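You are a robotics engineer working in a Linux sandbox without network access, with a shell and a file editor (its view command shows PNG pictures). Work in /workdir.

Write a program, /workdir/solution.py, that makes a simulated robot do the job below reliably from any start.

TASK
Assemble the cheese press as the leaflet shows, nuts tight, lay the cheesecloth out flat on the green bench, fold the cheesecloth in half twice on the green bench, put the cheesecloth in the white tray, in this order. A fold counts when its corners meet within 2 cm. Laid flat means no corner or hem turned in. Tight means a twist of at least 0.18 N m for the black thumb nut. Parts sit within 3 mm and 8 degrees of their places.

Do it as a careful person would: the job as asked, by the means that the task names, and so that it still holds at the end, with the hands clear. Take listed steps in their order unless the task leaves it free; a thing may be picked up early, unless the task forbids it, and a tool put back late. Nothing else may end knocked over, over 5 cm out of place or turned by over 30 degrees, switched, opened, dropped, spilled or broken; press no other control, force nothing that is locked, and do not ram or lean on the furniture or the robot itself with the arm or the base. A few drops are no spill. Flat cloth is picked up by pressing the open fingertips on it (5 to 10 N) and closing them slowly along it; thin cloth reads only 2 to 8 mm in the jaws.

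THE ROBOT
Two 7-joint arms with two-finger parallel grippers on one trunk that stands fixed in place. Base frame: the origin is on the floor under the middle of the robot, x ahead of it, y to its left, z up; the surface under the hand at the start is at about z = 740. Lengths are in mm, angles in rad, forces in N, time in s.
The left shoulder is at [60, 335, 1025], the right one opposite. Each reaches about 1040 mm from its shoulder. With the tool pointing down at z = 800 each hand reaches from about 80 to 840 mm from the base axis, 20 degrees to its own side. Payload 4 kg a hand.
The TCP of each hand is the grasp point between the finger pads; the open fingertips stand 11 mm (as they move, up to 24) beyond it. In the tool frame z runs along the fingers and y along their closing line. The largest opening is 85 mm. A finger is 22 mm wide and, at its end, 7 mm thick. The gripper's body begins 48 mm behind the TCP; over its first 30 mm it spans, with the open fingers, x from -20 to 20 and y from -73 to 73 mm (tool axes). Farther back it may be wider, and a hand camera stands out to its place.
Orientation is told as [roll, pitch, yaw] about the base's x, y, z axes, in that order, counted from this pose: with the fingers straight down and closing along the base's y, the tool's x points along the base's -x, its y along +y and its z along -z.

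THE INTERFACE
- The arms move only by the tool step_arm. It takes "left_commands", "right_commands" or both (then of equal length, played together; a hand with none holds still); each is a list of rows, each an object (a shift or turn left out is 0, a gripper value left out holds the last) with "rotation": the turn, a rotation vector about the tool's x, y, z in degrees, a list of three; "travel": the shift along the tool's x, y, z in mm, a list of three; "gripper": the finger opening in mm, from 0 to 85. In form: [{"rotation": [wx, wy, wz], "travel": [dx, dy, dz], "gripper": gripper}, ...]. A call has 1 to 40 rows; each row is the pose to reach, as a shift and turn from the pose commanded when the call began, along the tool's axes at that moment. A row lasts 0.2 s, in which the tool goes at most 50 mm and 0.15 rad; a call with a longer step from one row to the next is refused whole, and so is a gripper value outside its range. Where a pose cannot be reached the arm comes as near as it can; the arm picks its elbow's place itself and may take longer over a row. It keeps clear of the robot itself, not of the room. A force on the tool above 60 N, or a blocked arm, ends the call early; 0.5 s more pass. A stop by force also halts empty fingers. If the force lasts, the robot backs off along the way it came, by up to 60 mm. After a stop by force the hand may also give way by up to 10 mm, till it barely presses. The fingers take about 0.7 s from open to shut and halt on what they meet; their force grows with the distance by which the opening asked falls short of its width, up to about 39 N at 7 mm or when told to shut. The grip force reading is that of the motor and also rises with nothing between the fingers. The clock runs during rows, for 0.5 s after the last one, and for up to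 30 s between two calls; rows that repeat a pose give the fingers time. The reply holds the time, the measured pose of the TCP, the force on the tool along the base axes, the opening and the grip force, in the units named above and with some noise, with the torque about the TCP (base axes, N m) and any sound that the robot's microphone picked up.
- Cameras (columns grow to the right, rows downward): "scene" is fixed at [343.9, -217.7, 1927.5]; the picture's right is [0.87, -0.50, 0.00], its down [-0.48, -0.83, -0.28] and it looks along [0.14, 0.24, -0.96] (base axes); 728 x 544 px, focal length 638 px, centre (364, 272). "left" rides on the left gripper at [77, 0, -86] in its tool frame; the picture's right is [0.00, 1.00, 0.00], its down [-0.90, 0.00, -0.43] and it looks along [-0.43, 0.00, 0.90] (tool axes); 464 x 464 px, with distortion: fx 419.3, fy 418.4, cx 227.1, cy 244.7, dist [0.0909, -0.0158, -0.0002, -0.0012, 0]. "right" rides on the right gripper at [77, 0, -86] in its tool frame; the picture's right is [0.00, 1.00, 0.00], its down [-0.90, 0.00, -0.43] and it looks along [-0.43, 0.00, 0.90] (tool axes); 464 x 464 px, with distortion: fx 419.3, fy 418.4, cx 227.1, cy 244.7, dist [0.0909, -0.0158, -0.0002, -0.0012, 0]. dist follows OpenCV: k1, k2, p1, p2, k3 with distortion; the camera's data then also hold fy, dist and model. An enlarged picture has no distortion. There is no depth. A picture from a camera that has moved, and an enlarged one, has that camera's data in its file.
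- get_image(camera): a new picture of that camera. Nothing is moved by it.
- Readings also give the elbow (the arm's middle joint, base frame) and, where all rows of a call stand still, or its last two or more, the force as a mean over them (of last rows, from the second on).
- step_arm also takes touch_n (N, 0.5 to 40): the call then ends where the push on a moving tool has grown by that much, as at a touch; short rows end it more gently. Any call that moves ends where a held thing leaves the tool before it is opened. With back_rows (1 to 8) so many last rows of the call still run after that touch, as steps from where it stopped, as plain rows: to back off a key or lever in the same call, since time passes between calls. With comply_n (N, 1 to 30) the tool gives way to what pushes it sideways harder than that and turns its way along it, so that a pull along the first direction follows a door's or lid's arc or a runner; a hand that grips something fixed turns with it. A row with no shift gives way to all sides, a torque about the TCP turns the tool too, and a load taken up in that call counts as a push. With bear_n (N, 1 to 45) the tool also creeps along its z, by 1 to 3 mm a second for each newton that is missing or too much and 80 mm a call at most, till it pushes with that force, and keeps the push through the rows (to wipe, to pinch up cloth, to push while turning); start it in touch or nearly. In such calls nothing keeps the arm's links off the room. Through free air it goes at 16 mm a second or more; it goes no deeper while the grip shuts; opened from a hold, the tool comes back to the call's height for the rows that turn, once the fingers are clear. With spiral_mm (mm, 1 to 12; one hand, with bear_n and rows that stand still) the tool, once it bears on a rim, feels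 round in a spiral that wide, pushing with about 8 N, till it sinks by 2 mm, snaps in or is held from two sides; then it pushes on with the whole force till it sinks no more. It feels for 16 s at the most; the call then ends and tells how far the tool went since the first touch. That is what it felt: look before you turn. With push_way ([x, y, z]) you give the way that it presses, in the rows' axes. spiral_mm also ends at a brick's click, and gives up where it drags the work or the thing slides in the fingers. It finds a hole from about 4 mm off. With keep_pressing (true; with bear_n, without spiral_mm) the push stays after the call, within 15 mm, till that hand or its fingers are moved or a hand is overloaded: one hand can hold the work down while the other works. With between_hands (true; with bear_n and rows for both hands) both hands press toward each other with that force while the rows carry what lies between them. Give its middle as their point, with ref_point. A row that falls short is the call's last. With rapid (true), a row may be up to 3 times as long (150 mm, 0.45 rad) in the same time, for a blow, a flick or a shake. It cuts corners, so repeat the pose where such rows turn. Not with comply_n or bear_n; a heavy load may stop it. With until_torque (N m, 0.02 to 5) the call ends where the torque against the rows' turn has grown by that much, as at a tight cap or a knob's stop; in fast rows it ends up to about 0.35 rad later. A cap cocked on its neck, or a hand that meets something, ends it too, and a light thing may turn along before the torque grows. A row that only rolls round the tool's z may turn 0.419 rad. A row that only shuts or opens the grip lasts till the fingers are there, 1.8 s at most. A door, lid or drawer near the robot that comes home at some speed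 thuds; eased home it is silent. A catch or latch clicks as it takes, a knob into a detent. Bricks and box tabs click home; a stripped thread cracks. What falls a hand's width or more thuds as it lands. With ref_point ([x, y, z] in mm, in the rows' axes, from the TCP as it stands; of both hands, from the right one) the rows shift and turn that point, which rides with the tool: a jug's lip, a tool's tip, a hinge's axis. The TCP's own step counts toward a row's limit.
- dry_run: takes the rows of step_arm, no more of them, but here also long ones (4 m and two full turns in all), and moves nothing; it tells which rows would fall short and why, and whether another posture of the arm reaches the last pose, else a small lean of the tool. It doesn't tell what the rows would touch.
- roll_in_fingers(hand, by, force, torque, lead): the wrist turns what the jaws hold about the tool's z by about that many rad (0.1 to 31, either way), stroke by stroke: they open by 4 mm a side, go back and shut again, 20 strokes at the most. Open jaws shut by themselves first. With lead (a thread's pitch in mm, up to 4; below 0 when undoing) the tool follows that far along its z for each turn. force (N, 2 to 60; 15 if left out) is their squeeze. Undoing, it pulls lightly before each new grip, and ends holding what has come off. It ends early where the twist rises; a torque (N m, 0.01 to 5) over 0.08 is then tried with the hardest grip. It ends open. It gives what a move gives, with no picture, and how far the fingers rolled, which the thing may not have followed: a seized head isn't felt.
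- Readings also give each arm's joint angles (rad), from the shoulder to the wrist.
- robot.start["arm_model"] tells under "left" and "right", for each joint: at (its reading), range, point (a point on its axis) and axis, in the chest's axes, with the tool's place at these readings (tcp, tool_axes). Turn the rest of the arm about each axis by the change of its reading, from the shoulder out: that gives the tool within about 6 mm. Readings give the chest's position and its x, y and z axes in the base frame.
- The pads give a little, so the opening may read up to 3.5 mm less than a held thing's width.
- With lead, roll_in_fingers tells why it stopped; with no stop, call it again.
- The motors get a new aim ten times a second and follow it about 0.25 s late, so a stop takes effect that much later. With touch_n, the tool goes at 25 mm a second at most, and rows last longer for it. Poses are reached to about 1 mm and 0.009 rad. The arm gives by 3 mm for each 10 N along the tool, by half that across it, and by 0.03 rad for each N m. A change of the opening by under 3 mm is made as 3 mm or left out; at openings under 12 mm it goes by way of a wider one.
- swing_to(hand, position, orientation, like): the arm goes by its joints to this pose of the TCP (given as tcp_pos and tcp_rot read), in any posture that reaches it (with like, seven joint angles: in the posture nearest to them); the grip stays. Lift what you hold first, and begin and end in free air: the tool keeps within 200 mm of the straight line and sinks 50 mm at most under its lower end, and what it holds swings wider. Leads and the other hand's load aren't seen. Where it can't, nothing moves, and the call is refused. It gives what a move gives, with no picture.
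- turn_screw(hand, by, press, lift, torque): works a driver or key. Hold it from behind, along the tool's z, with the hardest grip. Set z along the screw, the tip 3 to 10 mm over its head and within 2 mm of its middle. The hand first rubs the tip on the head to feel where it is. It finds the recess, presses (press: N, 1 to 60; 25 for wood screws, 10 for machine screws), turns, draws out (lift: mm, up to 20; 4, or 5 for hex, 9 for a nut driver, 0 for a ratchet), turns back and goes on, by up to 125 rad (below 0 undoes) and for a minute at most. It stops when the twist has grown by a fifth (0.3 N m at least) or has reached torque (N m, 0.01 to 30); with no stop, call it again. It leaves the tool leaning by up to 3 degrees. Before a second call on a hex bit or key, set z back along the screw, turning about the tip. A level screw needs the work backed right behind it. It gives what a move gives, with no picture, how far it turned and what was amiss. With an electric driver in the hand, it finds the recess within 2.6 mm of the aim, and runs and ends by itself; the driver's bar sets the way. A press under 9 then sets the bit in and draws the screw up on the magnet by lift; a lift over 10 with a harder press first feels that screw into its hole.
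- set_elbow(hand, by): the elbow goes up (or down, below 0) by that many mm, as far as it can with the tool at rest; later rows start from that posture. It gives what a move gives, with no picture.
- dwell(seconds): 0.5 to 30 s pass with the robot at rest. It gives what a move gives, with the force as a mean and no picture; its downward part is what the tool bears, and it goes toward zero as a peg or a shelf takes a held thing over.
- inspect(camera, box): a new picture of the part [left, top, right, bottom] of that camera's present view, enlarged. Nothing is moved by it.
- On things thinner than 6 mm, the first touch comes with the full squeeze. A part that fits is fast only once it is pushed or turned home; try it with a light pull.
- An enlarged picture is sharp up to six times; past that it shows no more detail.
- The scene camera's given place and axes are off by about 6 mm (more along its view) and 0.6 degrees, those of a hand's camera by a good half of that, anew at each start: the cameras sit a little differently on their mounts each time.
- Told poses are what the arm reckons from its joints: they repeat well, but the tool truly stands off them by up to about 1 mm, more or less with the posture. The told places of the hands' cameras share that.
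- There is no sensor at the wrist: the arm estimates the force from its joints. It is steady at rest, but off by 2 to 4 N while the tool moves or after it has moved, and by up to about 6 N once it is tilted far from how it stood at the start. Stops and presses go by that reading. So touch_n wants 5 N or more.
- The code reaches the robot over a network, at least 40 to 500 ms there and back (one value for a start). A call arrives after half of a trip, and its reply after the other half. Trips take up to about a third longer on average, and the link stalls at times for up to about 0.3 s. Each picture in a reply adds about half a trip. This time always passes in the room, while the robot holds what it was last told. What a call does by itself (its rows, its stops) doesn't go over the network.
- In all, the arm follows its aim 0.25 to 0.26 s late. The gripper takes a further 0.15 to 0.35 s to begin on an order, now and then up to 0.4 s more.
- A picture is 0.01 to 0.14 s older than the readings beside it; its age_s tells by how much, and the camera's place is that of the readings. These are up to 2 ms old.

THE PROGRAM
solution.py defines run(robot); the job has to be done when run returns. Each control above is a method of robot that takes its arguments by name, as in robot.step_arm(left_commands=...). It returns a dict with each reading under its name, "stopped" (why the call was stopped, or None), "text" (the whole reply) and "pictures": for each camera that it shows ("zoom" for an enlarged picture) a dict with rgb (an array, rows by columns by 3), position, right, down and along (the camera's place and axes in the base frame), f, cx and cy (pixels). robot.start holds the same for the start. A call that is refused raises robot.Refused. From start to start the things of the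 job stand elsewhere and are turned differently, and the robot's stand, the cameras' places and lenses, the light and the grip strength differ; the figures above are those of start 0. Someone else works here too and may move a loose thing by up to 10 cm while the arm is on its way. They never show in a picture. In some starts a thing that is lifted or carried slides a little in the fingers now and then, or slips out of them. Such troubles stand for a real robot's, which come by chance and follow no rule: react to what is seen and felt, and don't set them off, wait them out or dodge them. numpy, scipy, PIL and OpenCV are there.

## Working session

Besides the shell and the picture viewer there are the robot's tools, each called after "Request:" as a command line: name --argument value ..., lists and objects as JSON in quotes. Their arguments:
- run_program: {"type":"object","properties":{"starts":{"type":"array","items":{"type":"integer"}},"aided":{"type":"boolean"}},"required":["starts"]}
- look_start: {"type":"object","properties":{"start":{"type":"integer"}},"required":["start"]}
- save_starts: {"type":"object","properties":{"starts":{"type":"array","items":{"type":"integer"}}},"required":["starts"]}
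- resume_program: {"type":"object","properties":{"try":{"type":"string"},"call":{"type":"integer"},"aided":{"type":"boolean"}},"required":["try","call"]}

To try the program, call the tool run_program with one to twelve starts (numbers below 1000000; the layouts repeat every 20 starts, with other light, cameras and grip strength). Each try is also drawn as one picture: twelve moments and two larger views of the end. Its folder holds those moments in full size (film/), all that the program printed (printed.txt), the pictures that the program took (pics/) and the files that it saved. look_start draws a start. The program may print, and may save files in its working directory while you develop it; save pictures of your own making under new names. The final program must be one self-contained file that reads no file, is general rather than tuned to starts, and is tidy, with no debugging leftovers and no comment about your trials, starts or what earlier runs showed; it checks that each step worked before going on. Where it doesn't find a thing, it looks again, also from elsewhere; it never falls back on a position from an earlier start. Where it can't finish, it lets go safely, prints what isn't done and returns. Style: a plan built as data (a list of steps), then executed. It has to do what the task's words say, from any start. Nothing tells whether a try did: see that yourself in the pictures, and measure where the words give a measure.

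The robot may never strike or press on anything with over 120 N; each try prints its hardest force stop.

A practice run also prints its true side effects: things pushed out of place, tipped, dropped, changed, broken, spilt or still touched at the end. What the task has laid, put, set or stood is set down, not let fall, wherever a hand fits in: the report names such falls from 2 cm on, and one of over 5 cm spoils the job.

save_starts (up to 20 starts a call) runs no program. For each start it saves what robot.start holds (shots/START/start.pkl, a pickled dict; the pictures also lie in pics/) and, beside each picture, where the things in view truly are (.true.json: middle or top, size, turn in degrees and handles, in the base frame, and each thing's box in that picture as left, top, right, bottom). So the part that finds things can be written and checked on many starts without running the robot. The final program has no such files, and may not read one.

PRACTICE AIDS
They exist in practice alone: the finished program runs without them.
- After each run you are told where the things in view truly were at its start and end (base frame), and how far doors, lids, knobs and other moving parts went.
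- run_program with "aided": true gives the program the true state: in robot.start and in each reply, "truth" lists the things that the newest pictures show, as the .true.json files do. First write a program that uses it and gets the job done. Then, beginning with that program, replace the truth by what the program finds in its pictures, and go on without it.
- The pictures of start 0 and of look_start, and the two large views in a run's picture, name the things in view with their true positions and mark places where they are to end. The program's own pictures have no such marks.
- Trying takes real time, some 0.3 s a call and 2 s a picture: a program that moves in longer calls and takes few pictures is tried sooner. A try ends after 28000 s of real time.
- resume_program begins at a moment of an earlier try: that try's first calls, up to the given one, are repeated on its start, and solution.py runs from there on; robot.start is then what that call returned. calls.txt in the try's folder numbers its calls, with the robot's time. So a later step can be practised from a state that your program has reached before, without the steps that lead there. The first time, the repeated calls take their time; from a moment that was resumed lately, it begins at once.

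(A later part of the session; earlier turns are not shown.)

```bash
cd /workdir; cat dev/50_cloth*
```

```text
# ---------------------------------------------------------------- the cloth: seeing it

CLOTH = 310.0
CLOTH_TOP = BENCH + 3
CORNERS = ((1, -1), (1, 1), (-1, 1), (-1, -1))


@dataclass
class Sheet:
    """The cloth from above: its outline, and the rectangle that fits it, with x about away from the robot."""
    outline: np.ndarray
    frame: Frame
    size: np.ndarray

    @staticmethod
    def of(outline):
        yaw = wrap(math.radians(cv2.minAreaRect(outline[:, :2].astype(np.float32))[2]), PI / 2)
        frame = Frame(outline.mean(axis=0), about_z(yaw))
        for _ in range(3):
            local, turns, ends = frame.local(outline), [], []
            for axis in (0, 1):
                across = local[:, 1 - axis]
                middle = np.abs(across) < 0.8 * np.percentile(np.abs(across), 90)
                for side in (-1, 1):
                    edge = middle & (local[:, axis] * side > 0)
                    slope, end = np.polyfit(across[edge], local[edge, axis], 1)
                    turns.append((slope if axis else -slope, edge.sum()))
                    ends.append(end)
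            ends = np.reshape(ends, (2, 2))
            turn = np.average([turn for turn, _ in turns], weights=[count ** 2.0 for _, count in turns])
            frame = frame @ Frame(vec(*ends.mean(axis=1), 0), about_z(turn))
        return Sheet(outline, frame, ends[:, 1] - ends[:, 0])

    @property
    def corners(self):
        """Far right, far left, near left and near right."""
        local = self.frame.local(self.outline)[:, :2]
        return self.outline[[np.argmax(local @ signs) for signs in CORNERS]]

    def span(self, axis, place):
        """The two ends of the cloth along one of its axes, on the line that is this far from its middle."""
        local = self.frame.local(self.outline)
        halves = [local[local[:, axis] * side > 0] for side in (-1, 1)]
        misses = [np.abs(half[:, 1 - axis] - place) for half in halves]
        return [self.frame.place(half[miss < miss.min() + 15].mean(axis=0)) for half, miss in zip(halves, misses)]

    def hems(self, corner):
        """The directions of the two edges that leave this corner."""
        offsets = self.outline - corner
        distance = np.linalg.norm(offsets, axis=1)
        ways = (offsets / np.maximum(distance, 1)[:, None])[(distance > 15) & (distance < 42)]
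        sides = np.cross(ways.mean(axis=0), ways)[:, 2] > 0
        return unit(ways[sides].mean(axis=0)), unit(ways[~sides].mean(axis=0))

    def corner_gap(self, corner):
        """How far apart the outline shows the layers' corners near this one."""
        line = ndimage.gaussian_filter1d(self.outline[:, :2], 1.5, axis=0, mode="wrap")
        step = max(1, round(3 / np.linalg.norm(np.diff(line, axis=0), axis=1).mean()))
        ways = np.arctan2(*(np.roll(line, -step, axis=0) - line).T)
        bend = wrap(ways - np.roll(ways, step))
        bend *= np.sign(bend.sum())
        sharp = (bend > 0.45) & (bend == ndimage.maximum_filter1d(bend, 2 * step + 1, mode="wrap"))
        tips = line[sharp & (np.linalg.norm(line - corner[:2], axis=1) < 55)]
        return max((norm(a - b) for a in tips for b in tips), default=0.0)

    def measures(self, size, tolerance):
        return np.abs(self.size - size).max() < tolerance

    @property
    def lies_flat(self):
        return self.measures(CLOTH, 12) and all(np.dot(*self.hems(corner)) > -0.42 for corner in self.corners)


def cloth_mask(view):
    tints = view.bench_tints(1.2)
    return cleaned((tints[..., 1] < -0.15) & (-tints[..., 1] > 0.62 * tints[..., 0]) & (tints[..., 2] > -0.6), 5)


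def close_cloth_mask(view):
    """The cloth in a close picture, with the rim at which a sheen hides its colour."""
    tints, coloured = view.bench_tints(1.2), cloth_mask(view) > 0
    body = cleaned(coloured, 25) > 0
    if not body.any():
        return body
    redness, blueness, _ = np.median(tints[body], axis=0)
    pale = (tints[..., 0] > 0.7 * redness) & (tints[..., 1] < 0.3 * blueness) & (tints[..., 2] > -0.3)
    return cleaned((ndimage.distance_transform_edt(~body) < 20) & (coloured | pale), 5)


def cloth_outline(view):
    for contour in contours_of(cloth_mask(view))[:1]:
        outline = view.on_level(contour, CLOTH_TOP)
        if cv2.contourArea(outline[:, :2].astype(np.float32)) > 0.1 * CLOTH ** 2:
            return outline
    raise Trouble("the cloth was not found")


def see_cloth(job, closely=False):
    """The cloth as the scene camera shows it. A closer look with the left hand first corrects that camera."""
    rough = cloth_outline(job.survey())
    low, high = rough.min(axis=0), rough.max(axis=0)
    view = job.zoom((low + high) / 2, *((high - low)[:2] / 2 + 30))
    if closely:
        sheet = Sheet.of(cloth_outline(view))
        yaw = nearest_yaw(sheet.frame.yaw, easy_yaw("left", sheet.frame.p), PI / 2)
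        above = Pose(at_height(sheet.frame.p + along(yaw) * 60, 1070), yaw, 0.44 * np.cross(UP, along(yaw)))
        job.arms.swing("left", within_reach("left", above))
        job.arms.grip("left", 0)
        nearby = Sheet(cloth_outline(job.look("left")), sheet.frame, sheet.size)
        for pixel, seen, true in zip(job.scene.pixels(sheet.corners), sheet.corners, nearby.corners):
            if norm(seen - true) < 25:
                job.add_landmark(job.scene.on_level(pixel, CLOTH_TOP), true)
        view.remount(job.mounts["scene"])
        job.arms.park()
    return Sheet.of(cloth_outline(view))


@dataclass
class Lane:
    """The bench that a move needs: how far it goes each way from the cloth's middle, and where that is best.

    hands are (x, y, radius) discs in which a hand comes down lower than the press stands.
    """
    back: float
    ahead: float
    left: float
    right: float
    wanted: np.ndarray
    hands: tuple

    def find(self, job):
        """The frame near the wanted place that has most bare bench round the lane, and how much that is."""
        room = job.room(cv2.dilate(cloth_mask(job.overview), np.ones((7, 7), np.uint8)))
        press = np.min([np.linalg.norm(GROUND - job.base.place(vec(x, 0, 0)), axis=-1) for x in range(-80, 81, 20)], axis=0) - 18
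        spots = [(room, x, y, 0) for x in np.linspace(-self.back, self.ahead, 25) for y in (-self.right, self.left)]
        spots += [(room, x, y, 0) for x in (-self.back, 0, self.ahead) for y in np.linspace(-self.right, self.left, 25)]
        spots += [(press, *disc) for disc in self.hands]
        distance = np.linalg.norm(GROUND - at_height(self.wanted, BENCH), axis=-1)
        choices = []
        for yaw in np.radians(np.arange(-20, 21, 4)):
            spare = np.min([ndimage.shift(free, -(about_z(yaw) @ vec(x, y, 0))[:2] / GRID, order=0, cval=-50) - radius
                            for free, x, y, radius in spots], axis=0)
            rating = np.minimum(spare, 16) - 0.0008 * distance ** 2 - 12 * abs(yaw)
            best = np.unravel_index(rating.argmax(), rating.shape)
            choices.append((rating[best], Frame(GROUND[best], about_z(yaw)), spare[best]))
        return max(choices, key=lambda choice: choice[0])[1:]


# ---------------------------------------------------------------- the cloth: holding it

TIP = fingertip(0)


def tips_at(hand, point, yaw, lean=np.zeros(3)):
    """The pose in which the shut fingertips are at the point, leaning more if the arm needs that."""
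    lean = within_reach(hand, Pose(point + turned(lean) @ UP * TIP, yaw, lean)).lean
    return Pose(point + turned(lean) @ UP * TIP, yaw, lean)


@dataclass
class Nip:
    """A hand's place at a ridge of cloth: where its shut fingertips are, and which way is out across the ridge.

    camera is 1 or -1 for the way along the ridge that the hand's camera is on; splay leans the wrist that way.
    """
    point: np.ndarray
    out: float
    camera: float
    splay: float = 0.0

    @property
    def ridge(self):
        return along(self.out + self.camera * PI / 2)

    def pose(self, hand, roll=0.0):
        """With a roll, the wrist leans inward across the ridge."""
        yaw = nearest_yaw(heading(self.ridge) + PI, easy_yaw(hand, self.point))
        lean = turned(np.cross(along(self.out), UP) * roll) @ turned(np.cross(UP, self.ridge) * self.splay)
        level = Pose.of(Frame(self.point, lean @ about_z(yaw) @ FINGERS_DOWN), yaw)
        return tips_at(hand, self.point, level.yaw, level.lean)

    def opened(self, hand, gap):
        """The pose in which the lowest edges of the open fingers are at the nip's height."""
        pose = self.pose(hand)
        return pose.shifted(UP * 11 * math.sin(norm(pose.lean)) + pose.frame.R[:, 2] * (TIP - fingertip(gap)))

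    def moved(self, outward=0.0, up=0.0):
        return Nip(self.point + along(self.out) * outward + UP * up, self.out, self.camera, self.splay)

    def toward(self, other, share):
        return Nip(self.point + (other.point - self.point) * share, self.out + wrap(other.out - self.out) * share,
                   self.camera, self.splay + (other.splay - self.splay) * share)


def posed(nips, outward=0.0, up=0.0, roll=0.0):
    return {hand: nip.moved(outward, up).pose(hand, roll) for hand, nip in nips.items()}


def carry(job, *stages, **options):
    """Moves the hands together through stages, each of which has a pose for every one of them."""
    job.arms.move_both({hand: [stage[hand] for stage in stages] for hand in stages[0]}, **options)


def come_over(job, poses, opening):
    """Brings the hands through free air to a little above these poses."""
    arms = job.arms
    middle = np.mean([pose.p for pose in poses.values()], axis=0)
    for hand in sorted(poses, key=lambda hand: -poses[hand].p[0]):
        if norm((arms.aim[hand].p - poses[hand].p)[:2]) > 200:
            arms.rise(TRAVEL_Z, [hand])
            aside = poses[hand].shifted(unit(at_height(poses[hand].p - middle, 0)) * 30)
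            try:
                arms.swing(hand, within_reach(hand, aside.at(TRAVEL_Z)))
            except Trouble:
                arms.travel(hand, within_reach(hand, aside.at(TRAVEL_Z)))
    carry(job, {hand: pose.shifted(UP * 60) for hand, pose in poses.items()}, grip=opening)


def pinch(job, nips, opening, force, ease, sweep=False, thickness=0.0):
    """Presses the open fingers on the cloth and shuts them slowly. From the gap ease on, they no longer press.

    With sweep the inner finger stays put. The hand rolls so that it stands higher than the outer one by thickness.
    """
    def pose(hand, gap, reach):
        shut = nips[hand].moved((gap - opening) / 2 * sweep, thickness / 2).pose(hand, -thickness / (max(gap, 14) + 7))
        return shut.shifted(UP * 11 * math.sin(norm(shut.lean)) + shut.frame.R[:, 2] * (TIP - reach))

    arms, reach = job.arms, fingertip(opening)
    touch = {hand: pose(hand, opening, reach) for hand in nips}
    come_over(job, touch, opening)
    carry(job, *({hand: touch[hand].shifted(UP * rise) for hand in nips} for rise in (40, 8, 4, 1)), grip=opening)
    bear_down(job, nips, force)
    gaps = [*np.linspace(opening, ease, math.ceil((opening - ease) / 6) + 1)[1:], ease, ease, ease]
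    arms.play({hand: [pose(hand, gap, 0.3 * reach + 0.7 * fingertip(gap + 6)).shifted(arms.aim[hand].p - touch[hand].p)
                      for gap in gaps] for hand in nips}, gaps, bear_n=force)
    job.pinched_at = touch
    arms.play({hand: [arms.aim[hand].shifted(UP * 1.5)] * 6 for hand in nips}, [ease, ease, 0, 0, 0, 0])
    check_holding(job)


def holds_cloth(job, hand):
    return 0.7 < job.arms.gap(hand) < 16


def check_holding(job):
    for hand in job.pinched_at:
        if not holds_cloth(job, hand):
            raise Trouble(f"the {hand} hand does not hold the cloth")


def scoop(job, nips, opening, force, outside, thickness=0.0, ease=14.0):
    """One finger pins the cloth and the other, from outside the edge, pushes the edge up against it. Returns the holds."""
    pinch(job, {hand: nip.moved(outside - opening / 2) for hand, nip in nips.items()}, opening, force, ease, True, thickness)
    return {hand: nip.moved(outside - opening + ease / 2) for hand, nip in nips.items()}


def open_along(job, ways, opening):
    """Opens the fingers while each hand moves its way by half the opening."""
    arms = job.arms
    gaps = [*np.linspace(14, opening, math.ceil((opening - 14) / 8) + 1), opening]
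    arms.play({hand: [arms.aim[hand].shifted(way * gap / 2) for gap in gaps] for hand, way in ways.items()}, gaps)
    job.pinched_at = {}


def lift_off(job, hands=HANDS, by=34.0):
    arms = job.arms
    carry(job, {hand: within_reach(hand, arms.aim[hand].shifted(UP * by)) for hand in hands}, speed=100)


def bear_down(job, hands, force):
    job.arms.play({hand: [job.arms.aim[hand]] * 4 for hand in hands}, bear_n=force)


def press_at(job, poses, opening, force):
    """Brings the fingertips down on the cloth in these poses."""
    come_over(job, poses, opening)
    carry(job, *({hand: pose.shifted(UP * up) for hand, pose in poses.items()} for up in (30, 16, 8, 3)), grip=opening)
    bear_down(job, poses, force)


def wipe_outward(job, nips, first, last, force=6.0):
    """The fingers press at the nips, open by first. The inner one stays there while the outer one wipes outward."""
    def pose(hand, gap):
        return nips[hand].moved((gap - first) / 2).opened(hand, gap)

    arms = job.arms
    bear_down(job, nips, force)
    start = max(first + 6, 13)
    gaps = [*np.linspace(start, last, math.ceil((last - start) / 6) + 1)] + [last] * 2
    arms.play({hand: [pose(hand, gap).shifted(arms.aim[hand].p - pose(hand, first).p) for gap in gaps] for hand in nips},
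              gaps, bear_n=force)
    lift_off(job, nips)
```

```bash
cd /workdir; cat dev/60_fold*; cat dev/80_exec*
```

```text
# ---------------------------------------------------------------- the cloth: laying it flat

FLAT_LANE = Lane(160, 175, 160, 160, vec(480, 0, 0), hands=((0, 145, 70), (115, 115, 60)))
STRIP_LANE = Lane(105, 100, 180, 185, vec(420, 0, 0), hands=((157, 135, 49), (85, 185, 30)))
TRAY_AREA = vec(560, -340, BENCH), 240
TRAY_PLAY = 17.0


def see_tray(job):
    for tray in find_from_afar(job.overview, TRAY, *TRAY_AREA)[:1]:
        return tray
    raise Trouble("the tray was not found")


def slide_tray(job, shift):
    """Draws the tray along the bench, with the right hand's open fingers inside its leading wall."""
    job.survey()
    tray = see_tray(job)
    way = along(nearest_yaw(tray.yaw, heading(shift), PI / 2))
    inside = Nip(tray.p + way * 85 + UP * 10, heading(way) + PI / 2, -1 if way[1] > 0 else 1).opened("right", 85)
    come_over(job, {"right": inside}, 85)
    job.arms.lower("right", inside.p[2], speed=60)
    job.arms.move("right", job.arms.aim["right"].shifted(way * (TRAY_PLAY + norm(shift))), speed=40)
    job.arms.move("right", job.arms.aim["right"].shifted(-way * 10), speed=60)
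    lift_off(job, ["right"], 70)
    job.survey()
    job.tray_aside += at_height(see_tray(job).p - tray.p, 0)


def make_room(job):
    """Slides the tray aside if the bench is too narrow for the cloth."""
    job.survey()
    if not norm(job.tray_aside) and min(lane.find(job)[1] for lane in (FLAT_LANE, STRIP_LANE)) < 14:
        slide_tray(job, vec(0, -55, 0))


def return_tray(job):
    if norm(job.tray_aside) > 20:
        slide_tray(job, -job.tray_aside)
    if norm(job.tray_aside) > 30:
        raise Trouble("the tray is not back in its place")


def draw_out(job, sheet):
    """Hangs the cloth by its near corners and draws it along the bench. Returns where the hands let it go.

    Of a folded cloth only the upper layer is taken, with both fingers on it.
    """
    def line(x, z, slack=0.0, splay=0.0):
        return {hand: Nip(lane.place(vec(x, (CLOTH / 2 - 36 - slack) * side, z)), lane.yaw + side * PI / 2, -side, splay)
                for hand, side in SIDE.items()}

    if job.folded and sheet.size[1] < 0.8 * CLOTH:
        raise Trouble("the cloth's corners cannot be told apart")
    lane, _ = FLAT_LANE.find(job)
    nips = {}
    for hand, corner in zip(HANDS, sheet.corners[2:]):
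        out = heading(sum(sheet.hems(corner))) + PI - SIDE[hand] * PI / 4
        nips[hand] = Nip(at_height(corner, BENCH) + along(out - SIDE[hand] * PI / 2) * 6, out, -SIDE[hand])
    held = scoop(job, nips, opening=40, force=7, outside=-8 if job.folded else 3)
    near = lane.local(np.mean([nip.point for nip in held.values()], axis=0))[0]
    carry(job, posed(held, up=36), speed=100)
    carry(job, *map(posed, (line(near + 40, 135, 5), line(40, 320), line(200, 320, splay=-0.2))), speed=200, rest=1)
    job.folded = False
    check_holding(job)
    carry(job, *map(posed, (line(200, 296, splay=-0.2), line(-20, 46), line(-70, 13), line(-141, 11))), speed=150, rest=1)
    carry(job, posed(line(-146, 8)), speed=80)
    open_along(job, {hand: lane.R[:, 1] * side for hand, side in SIDE.items()}, 46)
    lift_off(job)
    return line(-146, 0)


def smooth_corner(job, sheet, hand, nip):
    """Wipes out the ridge that the hand has left at its corner, if the corner has not sprung out by itself."""
    local = Frame(nip.point, about_z(nip.out)).local(sheet.outline)
    reach = local[np.abs(local[:, 1] + 4 * nip.camera) < 9, 0].max(initial=0)
    if not 5 < reach < 30:
        return
    astride = {face: nip.moved(reach + face - 15) for face in (8, -9)}
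    come_over(job, {hand: astride[8].opened(hand, 30)}, 30)
    carry(job, {hand: astride[8].moved(up=21).opened(hand, 30)}, speed=100, rest=2)
    carry(job, *({hand: astride[-9].moved(up=up).opened(hand, 30)} for up in (4, 1)), speed=60)
    wipe_outward(job, {hand: astride[-9]}, 30, 30 + min(46 - reach, 42))


def pull_taut(job, sheet):
    """Presses near the far left and near right corners and slides them apart."""
    inward = -sheet.frame.R[:, 0] - sheet.frame.R[:, 1]
    spots = {"left": sheet.corners[1] + inward * 40, "right": sheet.corners[3] - inward * 8}
    yaws = {"left": sheet.frame.yaw + PI / 2, "right": easy_yaw("right", spots["right"])}
    apart = unit(spots["left"] - spots["right"])
    press_at(job, {hand: tips_at(hand, at_height(spots[hand], BENCH), yaws[hand]) for hand in HANDS}, 0, 5)
    job.arms.play({hand: [job.arms.aim[hand].shifted(apart * side * way) for way in (*np.linspace(3, 12, 4), 12)]
                   for hand, side in SIDE.items()}, bear_n=5)
    lift_off(job)


def lay_flat(job):
    ends = draw_out(job, see_cloth(job, closely=True))
    smooth_corner(job, see_cloth(job), "right", ends["right"])
    pull_taut(job, see_cloth(job))
    if not see_cloth(job).lies_flat:
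        raise Trouble("the cloth does not lie flat")


# ---------------------------------------------------------------- the cloth: folding it and putting it away

STRIP = vec(156, 315)
STACK = vec(160, 155)


def fold_once(job):
    """Hangs the cloth by its middle line, so that the halves fall together, and lays it down away from the robot."""
    def line(frame, x, z, roll=0.0):
        return {hand: Nip(frame.place(vec(x, (half + 2) * side, z)), frame.yaw, -side).pose(hand, -0.55 * roll)
                for hand, side in SIDE.items()}

    half, hang, end = CLOTH / 2 - 27, CLOTH / 2 - 16, CLOTH / 4 - 24
    sheet = see_cloth(job, closely=True)
    if not sheet.measures(CLOTH, 14):
        raise Spoilt("the cloth no longer lies flat")
    lane, _ = STRIP_LANE.find(job)
    left, right = (np.mean(sheet.span(0, y), axis=0) for y in (130, -130))
    across = np.mean(sheet.span(1, 0), axis=0) - sheet.frame.p
    middle = Frame(at_height((left + right) / 2 + across, BENCH + 2), about_z((heading(left - right) - PI / 2 + sheet.frame.yaw) / 2))
    nips = {hand: Nip(middle.place(vec(2, half * side, 0)), middle.yaw, -side) for hand, side in SIDE.items()}
    pinch(job, nips, opening=50, force=8, ease=14)
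    carry(job, line(middle, 0, 23), line(middle, 0, hang + 49), speed=130)
    carry(job, line(lane, end - hang - 85, hang + 51), speed=130, rest=2)
    check_holding(job)
    carry(job, line(lane, end - hang - 85, hang - 2), line(lane, end - hang - 15, hang - 27),
          line(lane, end - 50, 45, 0.7), line(lane, end - 12, 12, 1), line(lane, end, 8, 1), speed=120, rest=1)
    job.folded = True
    ahead, aims = lane.R[:, 0], job.arms.aim
    open_along(job, dict.fromkeys(HANDS, ahead + UP * 0.52), 30)
    carry(job, *({hand: within_reach(hand, aims[hand].shifted(shift)) for hand in HANDS}
                 for shift in (ahead * 14, ahead * 24 + UP * 30)), speed=100)
    strip = see_cloth(job)
    if not strip.measures(STRIP, 7.5) or max(map(strip.corner_gap, strip.corners[2:])) > 17:
        raise Spoilt("the corners do not meet")


def end_nips(far, near, out, splay):
    """The places for both hands, back to back, at the end of the strip that has these corners."""
    inward = unit(near - far)
    return {"left": Nip(at_height(near - inward * 138, BENCH), out, 1, 0.2),
            "right": Nip(at_height(near - inward * 26, BENCH), out, -1, splay)}


def corner_shift(job, known, outward):
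    """How far from its known place the right hand's camera shows the cloth's corner that points outward."""
    view = job.look("right")
    pixels = np.concatenate([np.zeros((0, 2)), *contours_of(close_cloth_mask(view))])
    offsets = view.on_level(pixels[view.shows(pixels, 3)], CLOTH_TOP) - known
    offsets = offsets[np.linalg.norm(offsets, axis=1) < 36]
    return offsets[np.argmax(offsets @ outward)] if len(offsets) > 40 else np.zeros(3)


def smooth_end(job, ends):
    """Wipes out, toward the end of the cloth, the ridges that the hands have left there."""
    behind = {hand: Nip(end.point, end.out + PI, -end.camera, end.splay).moved(-74) for hand, end in ends.items()}
    carry(job, {hand: nip.moved(up=55).opened(hand, 0) for hand, nip in behind.items()}, grip=0, rest=3)
    carry(job, *({hand: nip.moved(up=up).opened(hand, 0) for hand, nip in behind.items()} for up in (22, 12, 7, 4)), speed=100)
    wipe_outward(job, behind, 0, 85)


def fold_again(job):
    """Carries the right end of the strip over onto its left end and smooths it down there."""
    def goals_at(shift):
        return end_nips(far_left + shift + ahead * 4, near_left + shift + ahead * 4, out, 0.12)

    def stage(share, up):
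        return posed({hand: held[hand].toward(goals[hand].moved(short), share) for hand in HANDS}, up=up)

    opening, outside, short = 50, 7, 36
    strip = see_cloth(job)
    if not strip.measures(STRIP, 16):
        raise Spoilt("the first fold has come apart")
    far_right, far_left, near_left, near_right = strip.corners
    ahead, left, _ = strip.frame.R.T
    out = strip.frame.yaw - PI / 2
    nips, goals = end_nips(far_right, near_right, out, max(0.0, -0.05 - 0.7 * strip.frame.yaw)), goals_at(0)
    come_over(job, posed(nips, outside - opening / 2), opening)
    camera_error = corner_shift(job, near_right, -ahead - left)
    held = scoop(job, nips, opening, 14, outside, thickness=2, ease=18)
    top = 0.42 * (norm(goals["left"].point - held["left"].point) - short)
    carry(job, stage(0.04, 18), stage(0.42, top), stage(0.58, top), stage(0.9, 42), speed=110, rest=1)
    check_holding(job)
    goals = goals_at(corner_shift(job, near_left + camera_error, left - ahead))
    carry(job, stage(0.95, 26), stage(1, 12), speed=60, rest=1)
    open_along(job, dict.fromkeys(HANDS, left), 40)
    lift_off(job, by=48)
    smooth_end(job, goals)
    if not see_cloth(job).measures(STACK, 30):
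        raise Spoilt("the ends do not meet")


def put_in_tray(job):
    """Takes the folded cloth by its spine and draws it over the tray's rim, so that its layers trail in order."""
    def place(x, z):
        return {"right": Nip(tray.p + along(way) * x + UP * z, way, 1).pose("right")}

    stack = see_cloth(job)
    tray = see_tray(job)
    spine = Nip(at_height(stack.span(1, 0)[0], BENCH), stack.frame.yaw - PI / 2, 1)
    way = nearest_yaw(tray.yaw, (spine.out + heading(tray.p - spine.point)) / 2, PI / 2)
    held = scoop(job, {"right": spine}, opening=26, force=12, outside=5, thickness=2.5)
    carry(job, posed(held, 12, 22), posed(held, 45, 72), speed=70)
    check_holding(job)
    carry(job, place(-150, 72), place(-70, 72), place(0, 60), place(35, 30), place(45, 14), speed=80, rest=1)
    check_holding(job)
    open_along(job, {"right": along(way)}, 36)
    lift_off(job, held, 70)
    if np.abs(tray.local(see_cloth(job).outline)[:, :2]).max() > 128:
        raise Trouble("the cloth does not lie inside the tray")


# ---------------------------------------------------------------- the plan

@dataclass
class Step:
    """One step of the plan. Its action checks its own result and raises Trouble if that is not right.

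    If the trouble has spoilt earlier work, the plan goes back by so many steps.
    """
    name: str
    action: object
    arguments: tuple = ()
    back: int = 0
    tries: int = 4


PLAN = [
    Step("find the base", find_base),
    Step("bring the base within reach", bring_in_reach),
    Step("stand the hoop on the base", install, (HOOP_PART,)),
    Step("put the follower in the hoop", install, (FOLLOWER_PART,)),
    Step("put the bar on the rods", install, (BAR_PART,)),
    Step("start the first nut", install, (NUT_PART, -ROD_X)),
    Step("start the second nut", install, (NUT_PART, ROD_X)),
    Step("tighten the nuts", tighten_nuts),
    Step("make room for the cloth", make_room),
    Step("lay the cloth out flat", lay_flat, tries=6),
    Step("fold the cloth in half", fold_once, back=1),
    Step("fold the cloth in half again", fold_again, back=2),
    Step("put the tray back in its place", return_tray),
    Step("put the cloth in the tray", put_in_tray),
]


def recover(job):
    """Sets down what is carried and takes the hands up, open, from wherever they were stopped."""
    arms = job.arms
    for hand in HANDS:
        arms.resync(hand)
    if job.carried is not None:
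        part = job.carried[0]
        arms.grip("left", 0)
        if arms.gap("left") > part.width - 3.5:
            set_down(job)
        job.carried = None
    pinched_at, job.pinched_at = job.pinched_at, {}
    if any(holds_cloth(job, hand) and arms.aim[hand].p[2] > pose.p[2] + 25 for hand, pose in pinched_at.items()):
        carry(job, *({hand: pose.shifted(UP * up) for hand, pose in pinched_at.items()} for up in (70, 20)), speed=100)
    if "right_still pressing with" in arms.reading:
        release_base(job)
    for hand in HANDS:
        if arms.tool(hand).p[2] < 930:
            arms.grip(hand, min(85.0, max(arms.gap(hand) + 14, 30)))
            arms.move(hand, within_reach(hand, arms.aim[hand].at(950)), speed=120)


def attempt(job, name, action, *arguments):
    """Runs the action. Returns the trouble that it met, or None."""
    try:
        action(job, *arguments)
    except (Trouble, ValueError, TypeError, IndexError) as trouble:
        print(f"{name}: {trouble}")
        return trouble
    return None


def execute(job, plan):
    """Carries out the steps in their order, trying again after trouble. Returns those that are not done."""
    index, failures = 0, [0] * len(plan)
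    while index < len(plan):
        step = plan[index]
        trouble = attempt(job, step.name, step.action, *step.arguments)
        if trouble is None:
            index += 1
            continue
        attempt(job, "let go", recover)
        failures[index] += 1
        if failures[index] >= step.tries:
            break
        if isinstance(trouble, Spoilt):
            index -= step.back
    return plan[index:]


def run(robot):
    job = Job(robot)
    left_over = execute(job, PLAN)
    if left_over:
        attempt(job, "put the tray back", return_tray)
        attempt(job, "let go", recover)
        print("Not done: " + "; ".join(step.name for step in left_over))
    else:
        print("Done: the press is assembled and the folded cloth lies in the tray.")
```

```bash
cd /workdir; cat dev/10_core.py; cat dev/35_job.py; cat dev/mock.py; cat dev/cs5.sh dev/g.py
```

```text
"""Assemble the cheese press, then spread, fold and put away the cheesecloth.

Lengths are in mm and angles in rad, in the robot's base frame unless a name says otherwise.
"""
import math
from dataclasses import dataclass, field

import cv2
import numpy as np
from scipy import ndimage
from scipy.optimize import least_squares
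from scipy.spatial.transform import Rotation

PI = math.pi
HANDS = ("left", "right")
SIDE = {"left": 1.0, "right": -1.0}
UP = np.array([0.0, 0.0, 1.0])
FINGERS_DOWN = np.diag([-1.0, 1.0, -1.0])
BENCH = 740.0
TRAVEL_Z = 975.0


class Trouble(Exception):
    """A step did not work out; it may be tried again."""


class Spoilt(Trouble):
    """The work of earlier steps is lost too."""


# ---------------------------------------------------------------- geometry

def vec(*values):
    return np.array(values, float)


def norm(v):
    return float(np.linalg.norm(v))


def unit(v):
    return np.asarray(v, float) / max(norm(v), 1e-9)


def at_height(point, z):
    return vec(point[0], point[1], z)


def heading(v):
    return math.atan2(v[1], v[0])


def along(angle):
    return vec(math.cos(angle), math.sin(angle), 0.0)


def wrap(angle, period=2 * PI):
    return (angle + period / 2) % period - period / 2


def turned(rotvec):
    return Rotation.from_rotvec(rotvec).as_matrix()


def about_z(angle):
    return turned(UP * angle)


def rotvec_of(matrix):
    return Rotation.from_matrix(matrix).as_rotvec()


def swing(a, b):
    """The smallest rotation, as a vector, that takes direction a to direction b."""
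    axis = np.cross(a, b)
    return unit(axis) * math.atan2(norm(axis), float(np.dot(a, b)))


@dataclass
class Frame:
    """A rigid placement: origin p, and the axes as the columns of R."""
    p: np.ndarray
    R: np.ndarray = field(default_factory=lambda: np.eye(3))

    def __matmul__(self, other):
        return Frame(self.p + self.R @ other.p, self.R @ other.R)

    def inverse(self):
        return Frame(-self.R.T @ self.p, self.R.T)

    def place(self, points):
        return np.asarray(points, float) @ self.R.T + self.p

    def local(self, points):
        return (np.asarray(points, float) - self.p) @ self.R

    def nudged(self, step):
        return Frame(self.p + step[:3], turned(step[3:6]) @ self.R)

    @property
    def yaw(self):
        return heading(self.R[:, 0])

    @property
    def tilt(self):
        return math.acos(min(1.0, abs(self.R[2, 2])))


@dataclass
class Pose:
    """A tool pose. Its yaw is not wrapped: 0 and 2 pi are the two ends of the wrist's travel."""
    p: np.ndarray
    yaw: float = PI
    lean: np.ndarray = field(default_factory=lambda: np.zeros(3))

    @staticmethod
    def of(frame, near_yaw):
        lean = swing(-UP, frame.R[:, 2])
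        yaw = heading((turned(-lean) @ frame.R @ FINGERS_DOWN)[:, 0])
        return Pose(frame.p.copy(), near_yaw + wrap(yaw - near_yaw), lean)

    @property
    def frame(self):
        return Frame(self.p, turned(self.lean) @ about_z(self.yaw) @ FINGERS_DOWN)

    def shifted(self, shift):
        return Pose(self.p + shift, self.yaw, self.lean)

    def at(self, z):
        return Pose(at_height(self.p, z), self.yaw, self.lean)

    def toward(self, other, share):
        return Pose(self.p + (other.p - self.p) * share, self.yaw + (other.yaw - self.yaw) * share,
                    self.lean + (other.lean - self.lean) * share)


def shoulder(hand):
    return vec(60.0, 335.0 * SIDE[hand], 1025.0)


def easy_yaw(hand, point):
    """The yaw at which the wrist is in the middle of its travel over this point."""
    return PI + heading(point - shoulder(hand))


def nearest_yaw(yaw, wanted, period=2 * PI):
    return wanted + wrap(yaw - wanted, period)


def stretch(hand, pose):
    """How far the wrist is from the shoulder in this pose."""
    return norm(pose.p - 310 * pose.frame.R[:, 2] - shoulder(hand))


def within_reach(hand, pose):
    """The pose, leaning toward the shoulder or away from it as far as the arm needs."""
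    inward = np.cross(UP, unit(at_height(shoulder(hand) - pose.p, 0)))
    way = inward if stretch(hand, pose) > 500 else -inward
    for angle in np.arange(0, 1.2, 0.02):
        leaning = Pose(pose.p, pose.yaw, pose.lean + way * angle)
        if 248 < stretch(hand, leaning) < 724:
            break
    return leaning


# ---------------------------------------------------------------- the arms

class Arms:
    """Moves the two arms in base-frame poses and keeps their latest readings."""

    def __init__(self, robot):
        self.robot = robot
        self.reading = robot.start
        self.aim = {}
        for hand in HANDS:
            self.resync(hand)

    def call(self, name, **arguments):
        try:
            reply = getattr(self.robot, name)(**arguments)
        except self.robot.Refused as refusal:
            raise Trouble(f"{name} was refused: {refusal}") from refusal
        if "left_tcp_pos" in reply:
            self.reading = reply
        return reply

    def tool(self, hand):
        turn = Rotation.from_euler("xyz", self.reading[hand + "_tcp_rot"]).as_matrix()
        return Frame(vec(*self.reading[hand + "_tcp_pos"]), turn @ FINGERS_DOWN)

    def joints(self, hand):
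        return vec(*self.reading[hand + "_joint angles"])

    def gap(self, hand):
        return float(self.reading[hand + "_finger_gap"])

    def force(self, hand):
        return vec(*self.reading.get(hand + "_mean force", self.reading[hand + "_ft_force"]))

    def resync(self, hand):
        """Takes the measured pose as the aim. The last joint tells how far the wrist is wound."""
        tool = self.tool(hand)
        self.aim[hand] = Pose.of(tool, easy_yaw(hand, tool.p) - SIDE[hand] * self.joints(hand)[6])

    def rows(self, hand, poses, grips=None):
        start = self.aim[hand].frame.inverse()
        rows = []
        for i, pose in enumerate(poses):
            step = start @ pose.frame
            rows.append({"travel": step.p.tolist(), "rotation": np.degrees(rotvec_of(step.R)).tolist()})
            if grips is not None and grips[i] is not None:
                rows[-1]["gripper"] = float(grips[i])
        return rows

    def play(self, paths, grips=None, **options):
        """Runs one pose a row for each hand in paths. Returns why it was stopped, or None."""
        for first in range(0, len(next(iter(paths.values()))), 40):
            part = slice(first, first + 40)
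            commands = {hand + "_commands": self.rows(hand, path[part], grips and grips[part])
                        for hand, path in paths.items()}
            reply = self.call("step_arm", **commands, **options)
            stopped = reply["stopped"] or ("out of reach" if "out of reach" in reply["text"] else None)
            for hand, path in paths.items():
                self.aim[hand] = path[part][-1]
                if stopped or "bear_n" in options:
                    self.resync(hand)
            if stopped:
                return stopped
        return None

    def trace(self, routes, speed):
        """Cuts routes (equally many way poses for each hand) into rows."""
        paths = {hand: [] for hand in routes}
        here = {hand: self.aim[hand] for hand in routes}
        for goals in zip(*routes.values()):
            count = 1
            for hand, goal in zip(routes, goals):
                turn = abs(goal.yaw - here[hand].yaw) + norm(goal.lean - here[hand].lean)
                count = max(count, math.ceil(norm(goal.p - here[hand].p) / (0.2 * speed)), math.ceil(turn / 0.14))
            for hand, goal in zip(routes, goals):
                paths[hand] += [here[hand].toward(goal, (i + 1) / count) for i in range(count)]
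                here[hand] = goal
        return paths

    def move_both(self, routes, speed=230.0, grip=None, rest=0, **options):
        paths = self.trace(routes, speed)
        paths = {hand: path + path[-1:] * rest for hand, path in paths.items()}
        count = len(next(iter(paths.values())))
        return self.play(paths, None if grip is None else [grip] * count, **options)

    def move(self, hand, *route, **options):
        return self.move_both({hand: route}, **options)

    def grip(self, hand, opening):
        return self.play({hand: [self.aim[hand]] * 2}, [opening] * 2)

    def settle(self, hand, pose):
        """Goes to the pose and takes out what the readings show of the remaining error."""
        self.move(hand, pose, speed=100)
        for _ in range(3):
            tool, aim = Pose.of(self.tool(hand), pose.yaw), self.aim[hand]
            if norm((tool.p - pose.p)[:2]) < 0.3 and abs(tool.yaw - pose.yaw) < 0.003:
                return
            self.move(hand, Pose(aim.p + pose.p - tool.p, aim.yaw + pose.yaw - tool.yaw, aim.lean))

    def lower(self, hand, z, touch=7.0, speed=25.0):
        """Feels its way straight down to z. Returns how far above z it ended."""
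        self.move(hand, self.aim[hand].at(z), speed=speed, touch_n=touch)
        return self.tool(hand).p[2] - z

    def press_down(self, paths, force, grips=None, **options):
        """Runs the paths while the hands push down with this force."""
        frame = self.aim[next(iter(paths))].frame
        return self.play(paths, grips, bear_n=force, push_way=(frame.R.T @ -UP).tolist(), **options)

    def crossing(self, hand, pose, height):
        """A route to the pose that goes up to this height, across and down."""
        here = self.aim[hand]
        top = [here.at(max(here.p[2], height)), pose.at(max(pose.p[2], height))]
        return [within_reach(hand, way) for way in top] + [pose]

    def travel(self, hand, pose, height=TRAVEL_Z, **options):
        stopped = self.move(hand, *self.crossing(hand, pose, height), **options)
        if stopped and norm(self.tool(hand).p - pose.p) > 8:
            raise Trouble(f"the {hand} hand did not get through: {stopped}")

    def swing(self, hand, pose):
        """Goes to the pose by the joints, through free air, and ends with the elbow a little outward."""
        bearing = SIDE[hand] * heading(pose.p - shoulder(hand))
        twist = SIDE[hand] * (pose.yaw - easy_yaw(hand, pose.p))
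        turn = Rotation.from_matrix(pose.frame.R @ FINGERS_DOWN).as_euler("xyz")
        self.call("swing_to", hand=hand, position=pose.p.tolist(), orientation=turn.tolist(),
                  like=[-bearing - 0.5, 0.6, -0.7, 1.4, 0.35, 1.3, -twist - 0.3])
        self.resync(hand)

    def rise(self, height, hands=HANDS):
        low = [hand for hand in hands if self.aim[hand].p[2] < height - 5]
        if low:
            self.move_both({hand: [within_reach(hand, self.aim[hand].at(height))] for hand in low})

    def park(self, hands=HANDS):
        """Takes the arms out of the scene camera's way."""
        spots = {hand: Pose(vec(400, 620 * SIDE[hand], 1020), PI + 0.7 * SIDE[hand]) for hand in hands}
        away = [hand for hand in hands if norm(self.aim[hand].p - spots[hand].p) > 8]
        self.rise(TRAVEL_Z, away)
        for hand in sorted(away, key=lambda hand: self.aim[hand].p[0]):
            try:
                self.swing(hand, spots[hand])
            except Trouble:
                self.move(hand, within_reach(hand, self.aim[hand].shifted(vec(0, 200 * SIDE[hand], 0))))
                self.swing(hand, spots[hand])


# ---------------------------------------------------------------- what the robot knows

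GRID = 5.0
GROUND = np.stack(np.meshgrid(np.arange(200, 900, GRID), np.arange(-400, 600, GRID), BENCH, indexing="ij"), -1)[:, :, 0]


class Job:
    """The arms, the cameras and what has been found so far."""

    def __init__(self, robot):
        self.arms = Arms(robot)
        self.scene = View(self.arms.call("get_image", camera="scene")["pictures"]["scene"])
        self.mounts = {camera: np.zeros(6) for camera in ("scene", *HANDS)}
        self.landmarks = []
        self.overview = None
        self.base = None
        self.fitted = []
        self.loose_nuts = []
        self.carried = None
        self.wound = {-ROD_X: 0.0, ROD_X: 0.0}
        self.tray_aside = np.zeros(3)
        self.pinched_at = {}
        self.folded = False

    def look(self, hand):
        picture = self.arms.call("get_image", camera=hand)["pictures"][hand]
        return View(picture, self.mounts[hand], [(fingers(self.arms.gap(hand)), self.arms.tool(hand))])

    def zoom(self, centre, half_x, half_y):
        """An enlarged scene picture of this part of the bench."""
        corners = [at_height(centre, BENCH + 20) + vec(a * half_x, b * half_y, 0) for a in (-1, 1) for b in (-1, 1)]
        pixels = self.scene.pixels(np.array(corners))
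        box = np.clip([*pixels.min(0), *pixels.max(0)], 0, [*self.scene.size] * 2)
        reply = self.arms.call("inspect", camera="scene", box=[int(value) for value in box])
        return View(reply["pictures"]["zoom"], self.mounts["scene"])

    def survey(self):
        """Parks the arms and takes a picture of the whole bench."""
        self.arms.park()
        self.overview = View(self.arms.call("get_image", camera="scene")["pictures"]["scene"], self.mounts["scene"])
        return self.overview

    def add_landmark(self, seen, true):
        """Corrects the scene camera by a point that it showed at seen and a hand's camera at true."""
        self.scene.remount(self.mounts["scene"])
        self.landmarks.append((self.scene.pixels(seen), true))
        pixels, points = (np.array(part) for part in zip(*self.landmarks))

        def misses(mount):
            self.scene.remount(mount)
            return np.r_[np.arcsinh((self.scene.pixels(points) - pixels).ravel() / 0.7), mount / (2 * MOUNT_DOUBT)]

        self.mounts["scene"] = least_squares(misses, np.zeros(6), x_scale=MOUNT_DOUBT).x
        self.scene.remount(self.mounts["scene"])

    def room(self, also_free=None):
        """For each place of GROUND, how far it is from all but bare bench; below zero where it is covered."""
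        pixels = self.overview.pixels(GROUND)
        tints = sample(self.overview.bench_tints(2.0), pixels)
        bare = (tints[..., 0] < 0.17) & (np.abs(tints[..., 1] + 0.02) < 0.1)
        if also_free is not None:
            bare |= sample(also_free, pixels) > 0
        bare = np.pad(cleaned(bare & self.overview.shows(pixels)), 1)
        return GRID * (ndimage.distance_transform_edt(bare) - ndimage.distance_transform_edt(1 - bare))[1:-1, 1:-1]

    def free_spot(self, footprint):
        """A level frame on bare bench in the left hand's easy reach, with room for these (x, radius) discs."""
        room = self.room()
        distance = np.linalg.norm((GROUND - shoulder("left"))[..., :2], axis=-1)
        awkward = 0.5 * np.maximum(np.abs(distance - 470) - 170, 0) + 0.01 * distance
        for rod in rods_of(self.base):
            awkward += np.maximum(125 - np.linalg.norm(GROUND - rod, axis=-1), 0)
        choices = []
        for yaw in np.arange(12) * PI / 12:
            spare = np.min([ndimage.shift(room, -along(yaw)[:2] * x / GRID, order=0) - radius for x, radius in footprint], axis=0)
            rating = np.minimum(spare, 20) - awkward
            choices.append((rating.max(), GROUND.reshape(-1, 3)[rating.argmax()], yaw))
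        _, place, yaw = max(choices, key=lambda choice: choice[0])
        return Frame(place, about_z(yaw))
import pickle,json,glob,sys,os,runpy,copy,numpy as np
from scipy.spatial.transform import Rotation as Rt
FD=np.diag([-1.,1,-1])
class Robot:
    class Refused(Exception): pass
    def __init__(s,n):
        s.start=pickle.load(open(f'/workdir/shots/{n}/start.pkl','rb'))
        T=json.load(open(sorted(glob.glob(f'/workdir/shots/{n}/pics/*scene*.true.json'))[0])); s.start['truth']=T if isinstance(T,list) else T['things']
        s.r={k:v for k,v in s.start.items() if k!='pictures'}; s.r['text']=''; s.r['stopped']=None; s.n=0
    def rep(s,**p): s.n+=1; return {**copy.deepcopy({k:v for k,v in s.r.items() if k!='arm_model'}),'pictures':p}
    def step_arm(s,**k):
        for h in('left','right'):
            R=k.get(h+'_commands')
            if not R: continue
            assert len(R)<=40
            p=np.array(s.r[h+'_tcp_pos']); M=Rt.from_euler('xyz',s.r[h+'_tcp_rot']).as_matrix()@FD; lt=np.zeros(3); lr=Rt.identity()
            for r in R:
                t=np.array(r['travel']); q=Rt.from_rotvec(np.radians(r['rotation']))
                if np.linalg.norm(t-lt)>50.01 or (q*lr.inv()).magnitude()>.4191 or np.linalg.norm((q*lr.inv()).as_rotvec()[:2])>.1501: print('LONG ROW',h,t-lt,(q*lr.inv()).magnitude())
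                lt,lr=t,q
                if 'gripper' in r: assert 0<=r['gripper']<=85; s.r[h+'_finger_gap']=max(3,r['gripper'])
            s.r[h+'_tcp_pos']=(p+M@lt).tolist(); s.r[h+'_tcp_rot']=Rt.from_matrix(M@lr.as_matrix()@FD).as_euler('xyz').tolist(); s.j(h)
        return s.rep()
    def j(s,h):
        sd=1 if h=='left' else -1; p=s.r[h+'_tcp_pos']; y=s.r[h+'_tcp_rot'][2]-np.pi-np.arctan2(p[1]-335*sd,p[0]-60)
        s.r[h+'_joint angles']=[0,.5,0,1.4,0,1.3,-sd*((y+np.pi)%(2*np.pi)-np.pi)]
    def swing_to(s,hand,position,orientation,like=None):
        s.r[hand+'_tcp_pos']=position; s.r[hand+'_tcp_rot']=orientation; s.j(hand); return s.rep()
    def get_image(s,camera): return s.rep(**{camera:s.start['pictures']['scene']})
    def inspect(s,camera,box): return s.rep(zoom=s.start['pictures'][camera])
    def __getattr__(s,n): return lambda **k:s.rep()
for a in sys.argv[1:]:
    d=f'/tmp/mock_start{a}'; os.system(f'rm -rf {d}; mkdir {d}'); os.chdir(d); R=Robot(2)
    runpy.run_path('/workdir/solution.py')['run'](R)
    L=open('log.txt').read().strip().split('\n') if os.path.exists('log.txt') else ['']
    print(a,'calls',R.n,L[-1][:100])
#!/bin/bash
for d in $(ls -d /workdir/runs/$1* | sort -V); do echo "## $(basename $d) $(cat $d/log.txt | grep -v '^ L\|^ *q \|: *$\|stops so far[^|]*$\|^ tray' | grep -v "${3:-^NONE}" | cut -c1-${2:-100}| tr '\n' ';' | sed 's/, /,/g; s/  */ /g; s/approached as far as the arm can//g') $(grep -A12 Traceback $d/printed.txt | tail -4)"; done
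import sys,glob
from PIL import Image, ImageDraw
# usage: g.py run px percol-tags starts...
run,px,tags=sys.argv[1],int(sys.argv[2]),sys.argv[3].split(','); starts=sys.argv[4:] or sorted((d.split('start')[1] for d in glob.glob(f'/workdir/runs/{run}_*')),key=int)
W=Image.new('RGB',(px*len(starts),px*len(tags)))
for i,s in enumerate(starts):
    for j,t in enumerate(tags):
        fs=sorted(glob.glob(f'/workdir/runs/{run}_start{s}/s*_{t}.png'))
        if not fs: continue
        im=Image.open(fs[-1]); im.thumbnail((px,px)); ImageDraw.Draw(im).text((3,3),f'{s} {t}',fill='magenta'); W.paste(im,(i*px,j*px))
W.save('/workdir/v/a.png')
```

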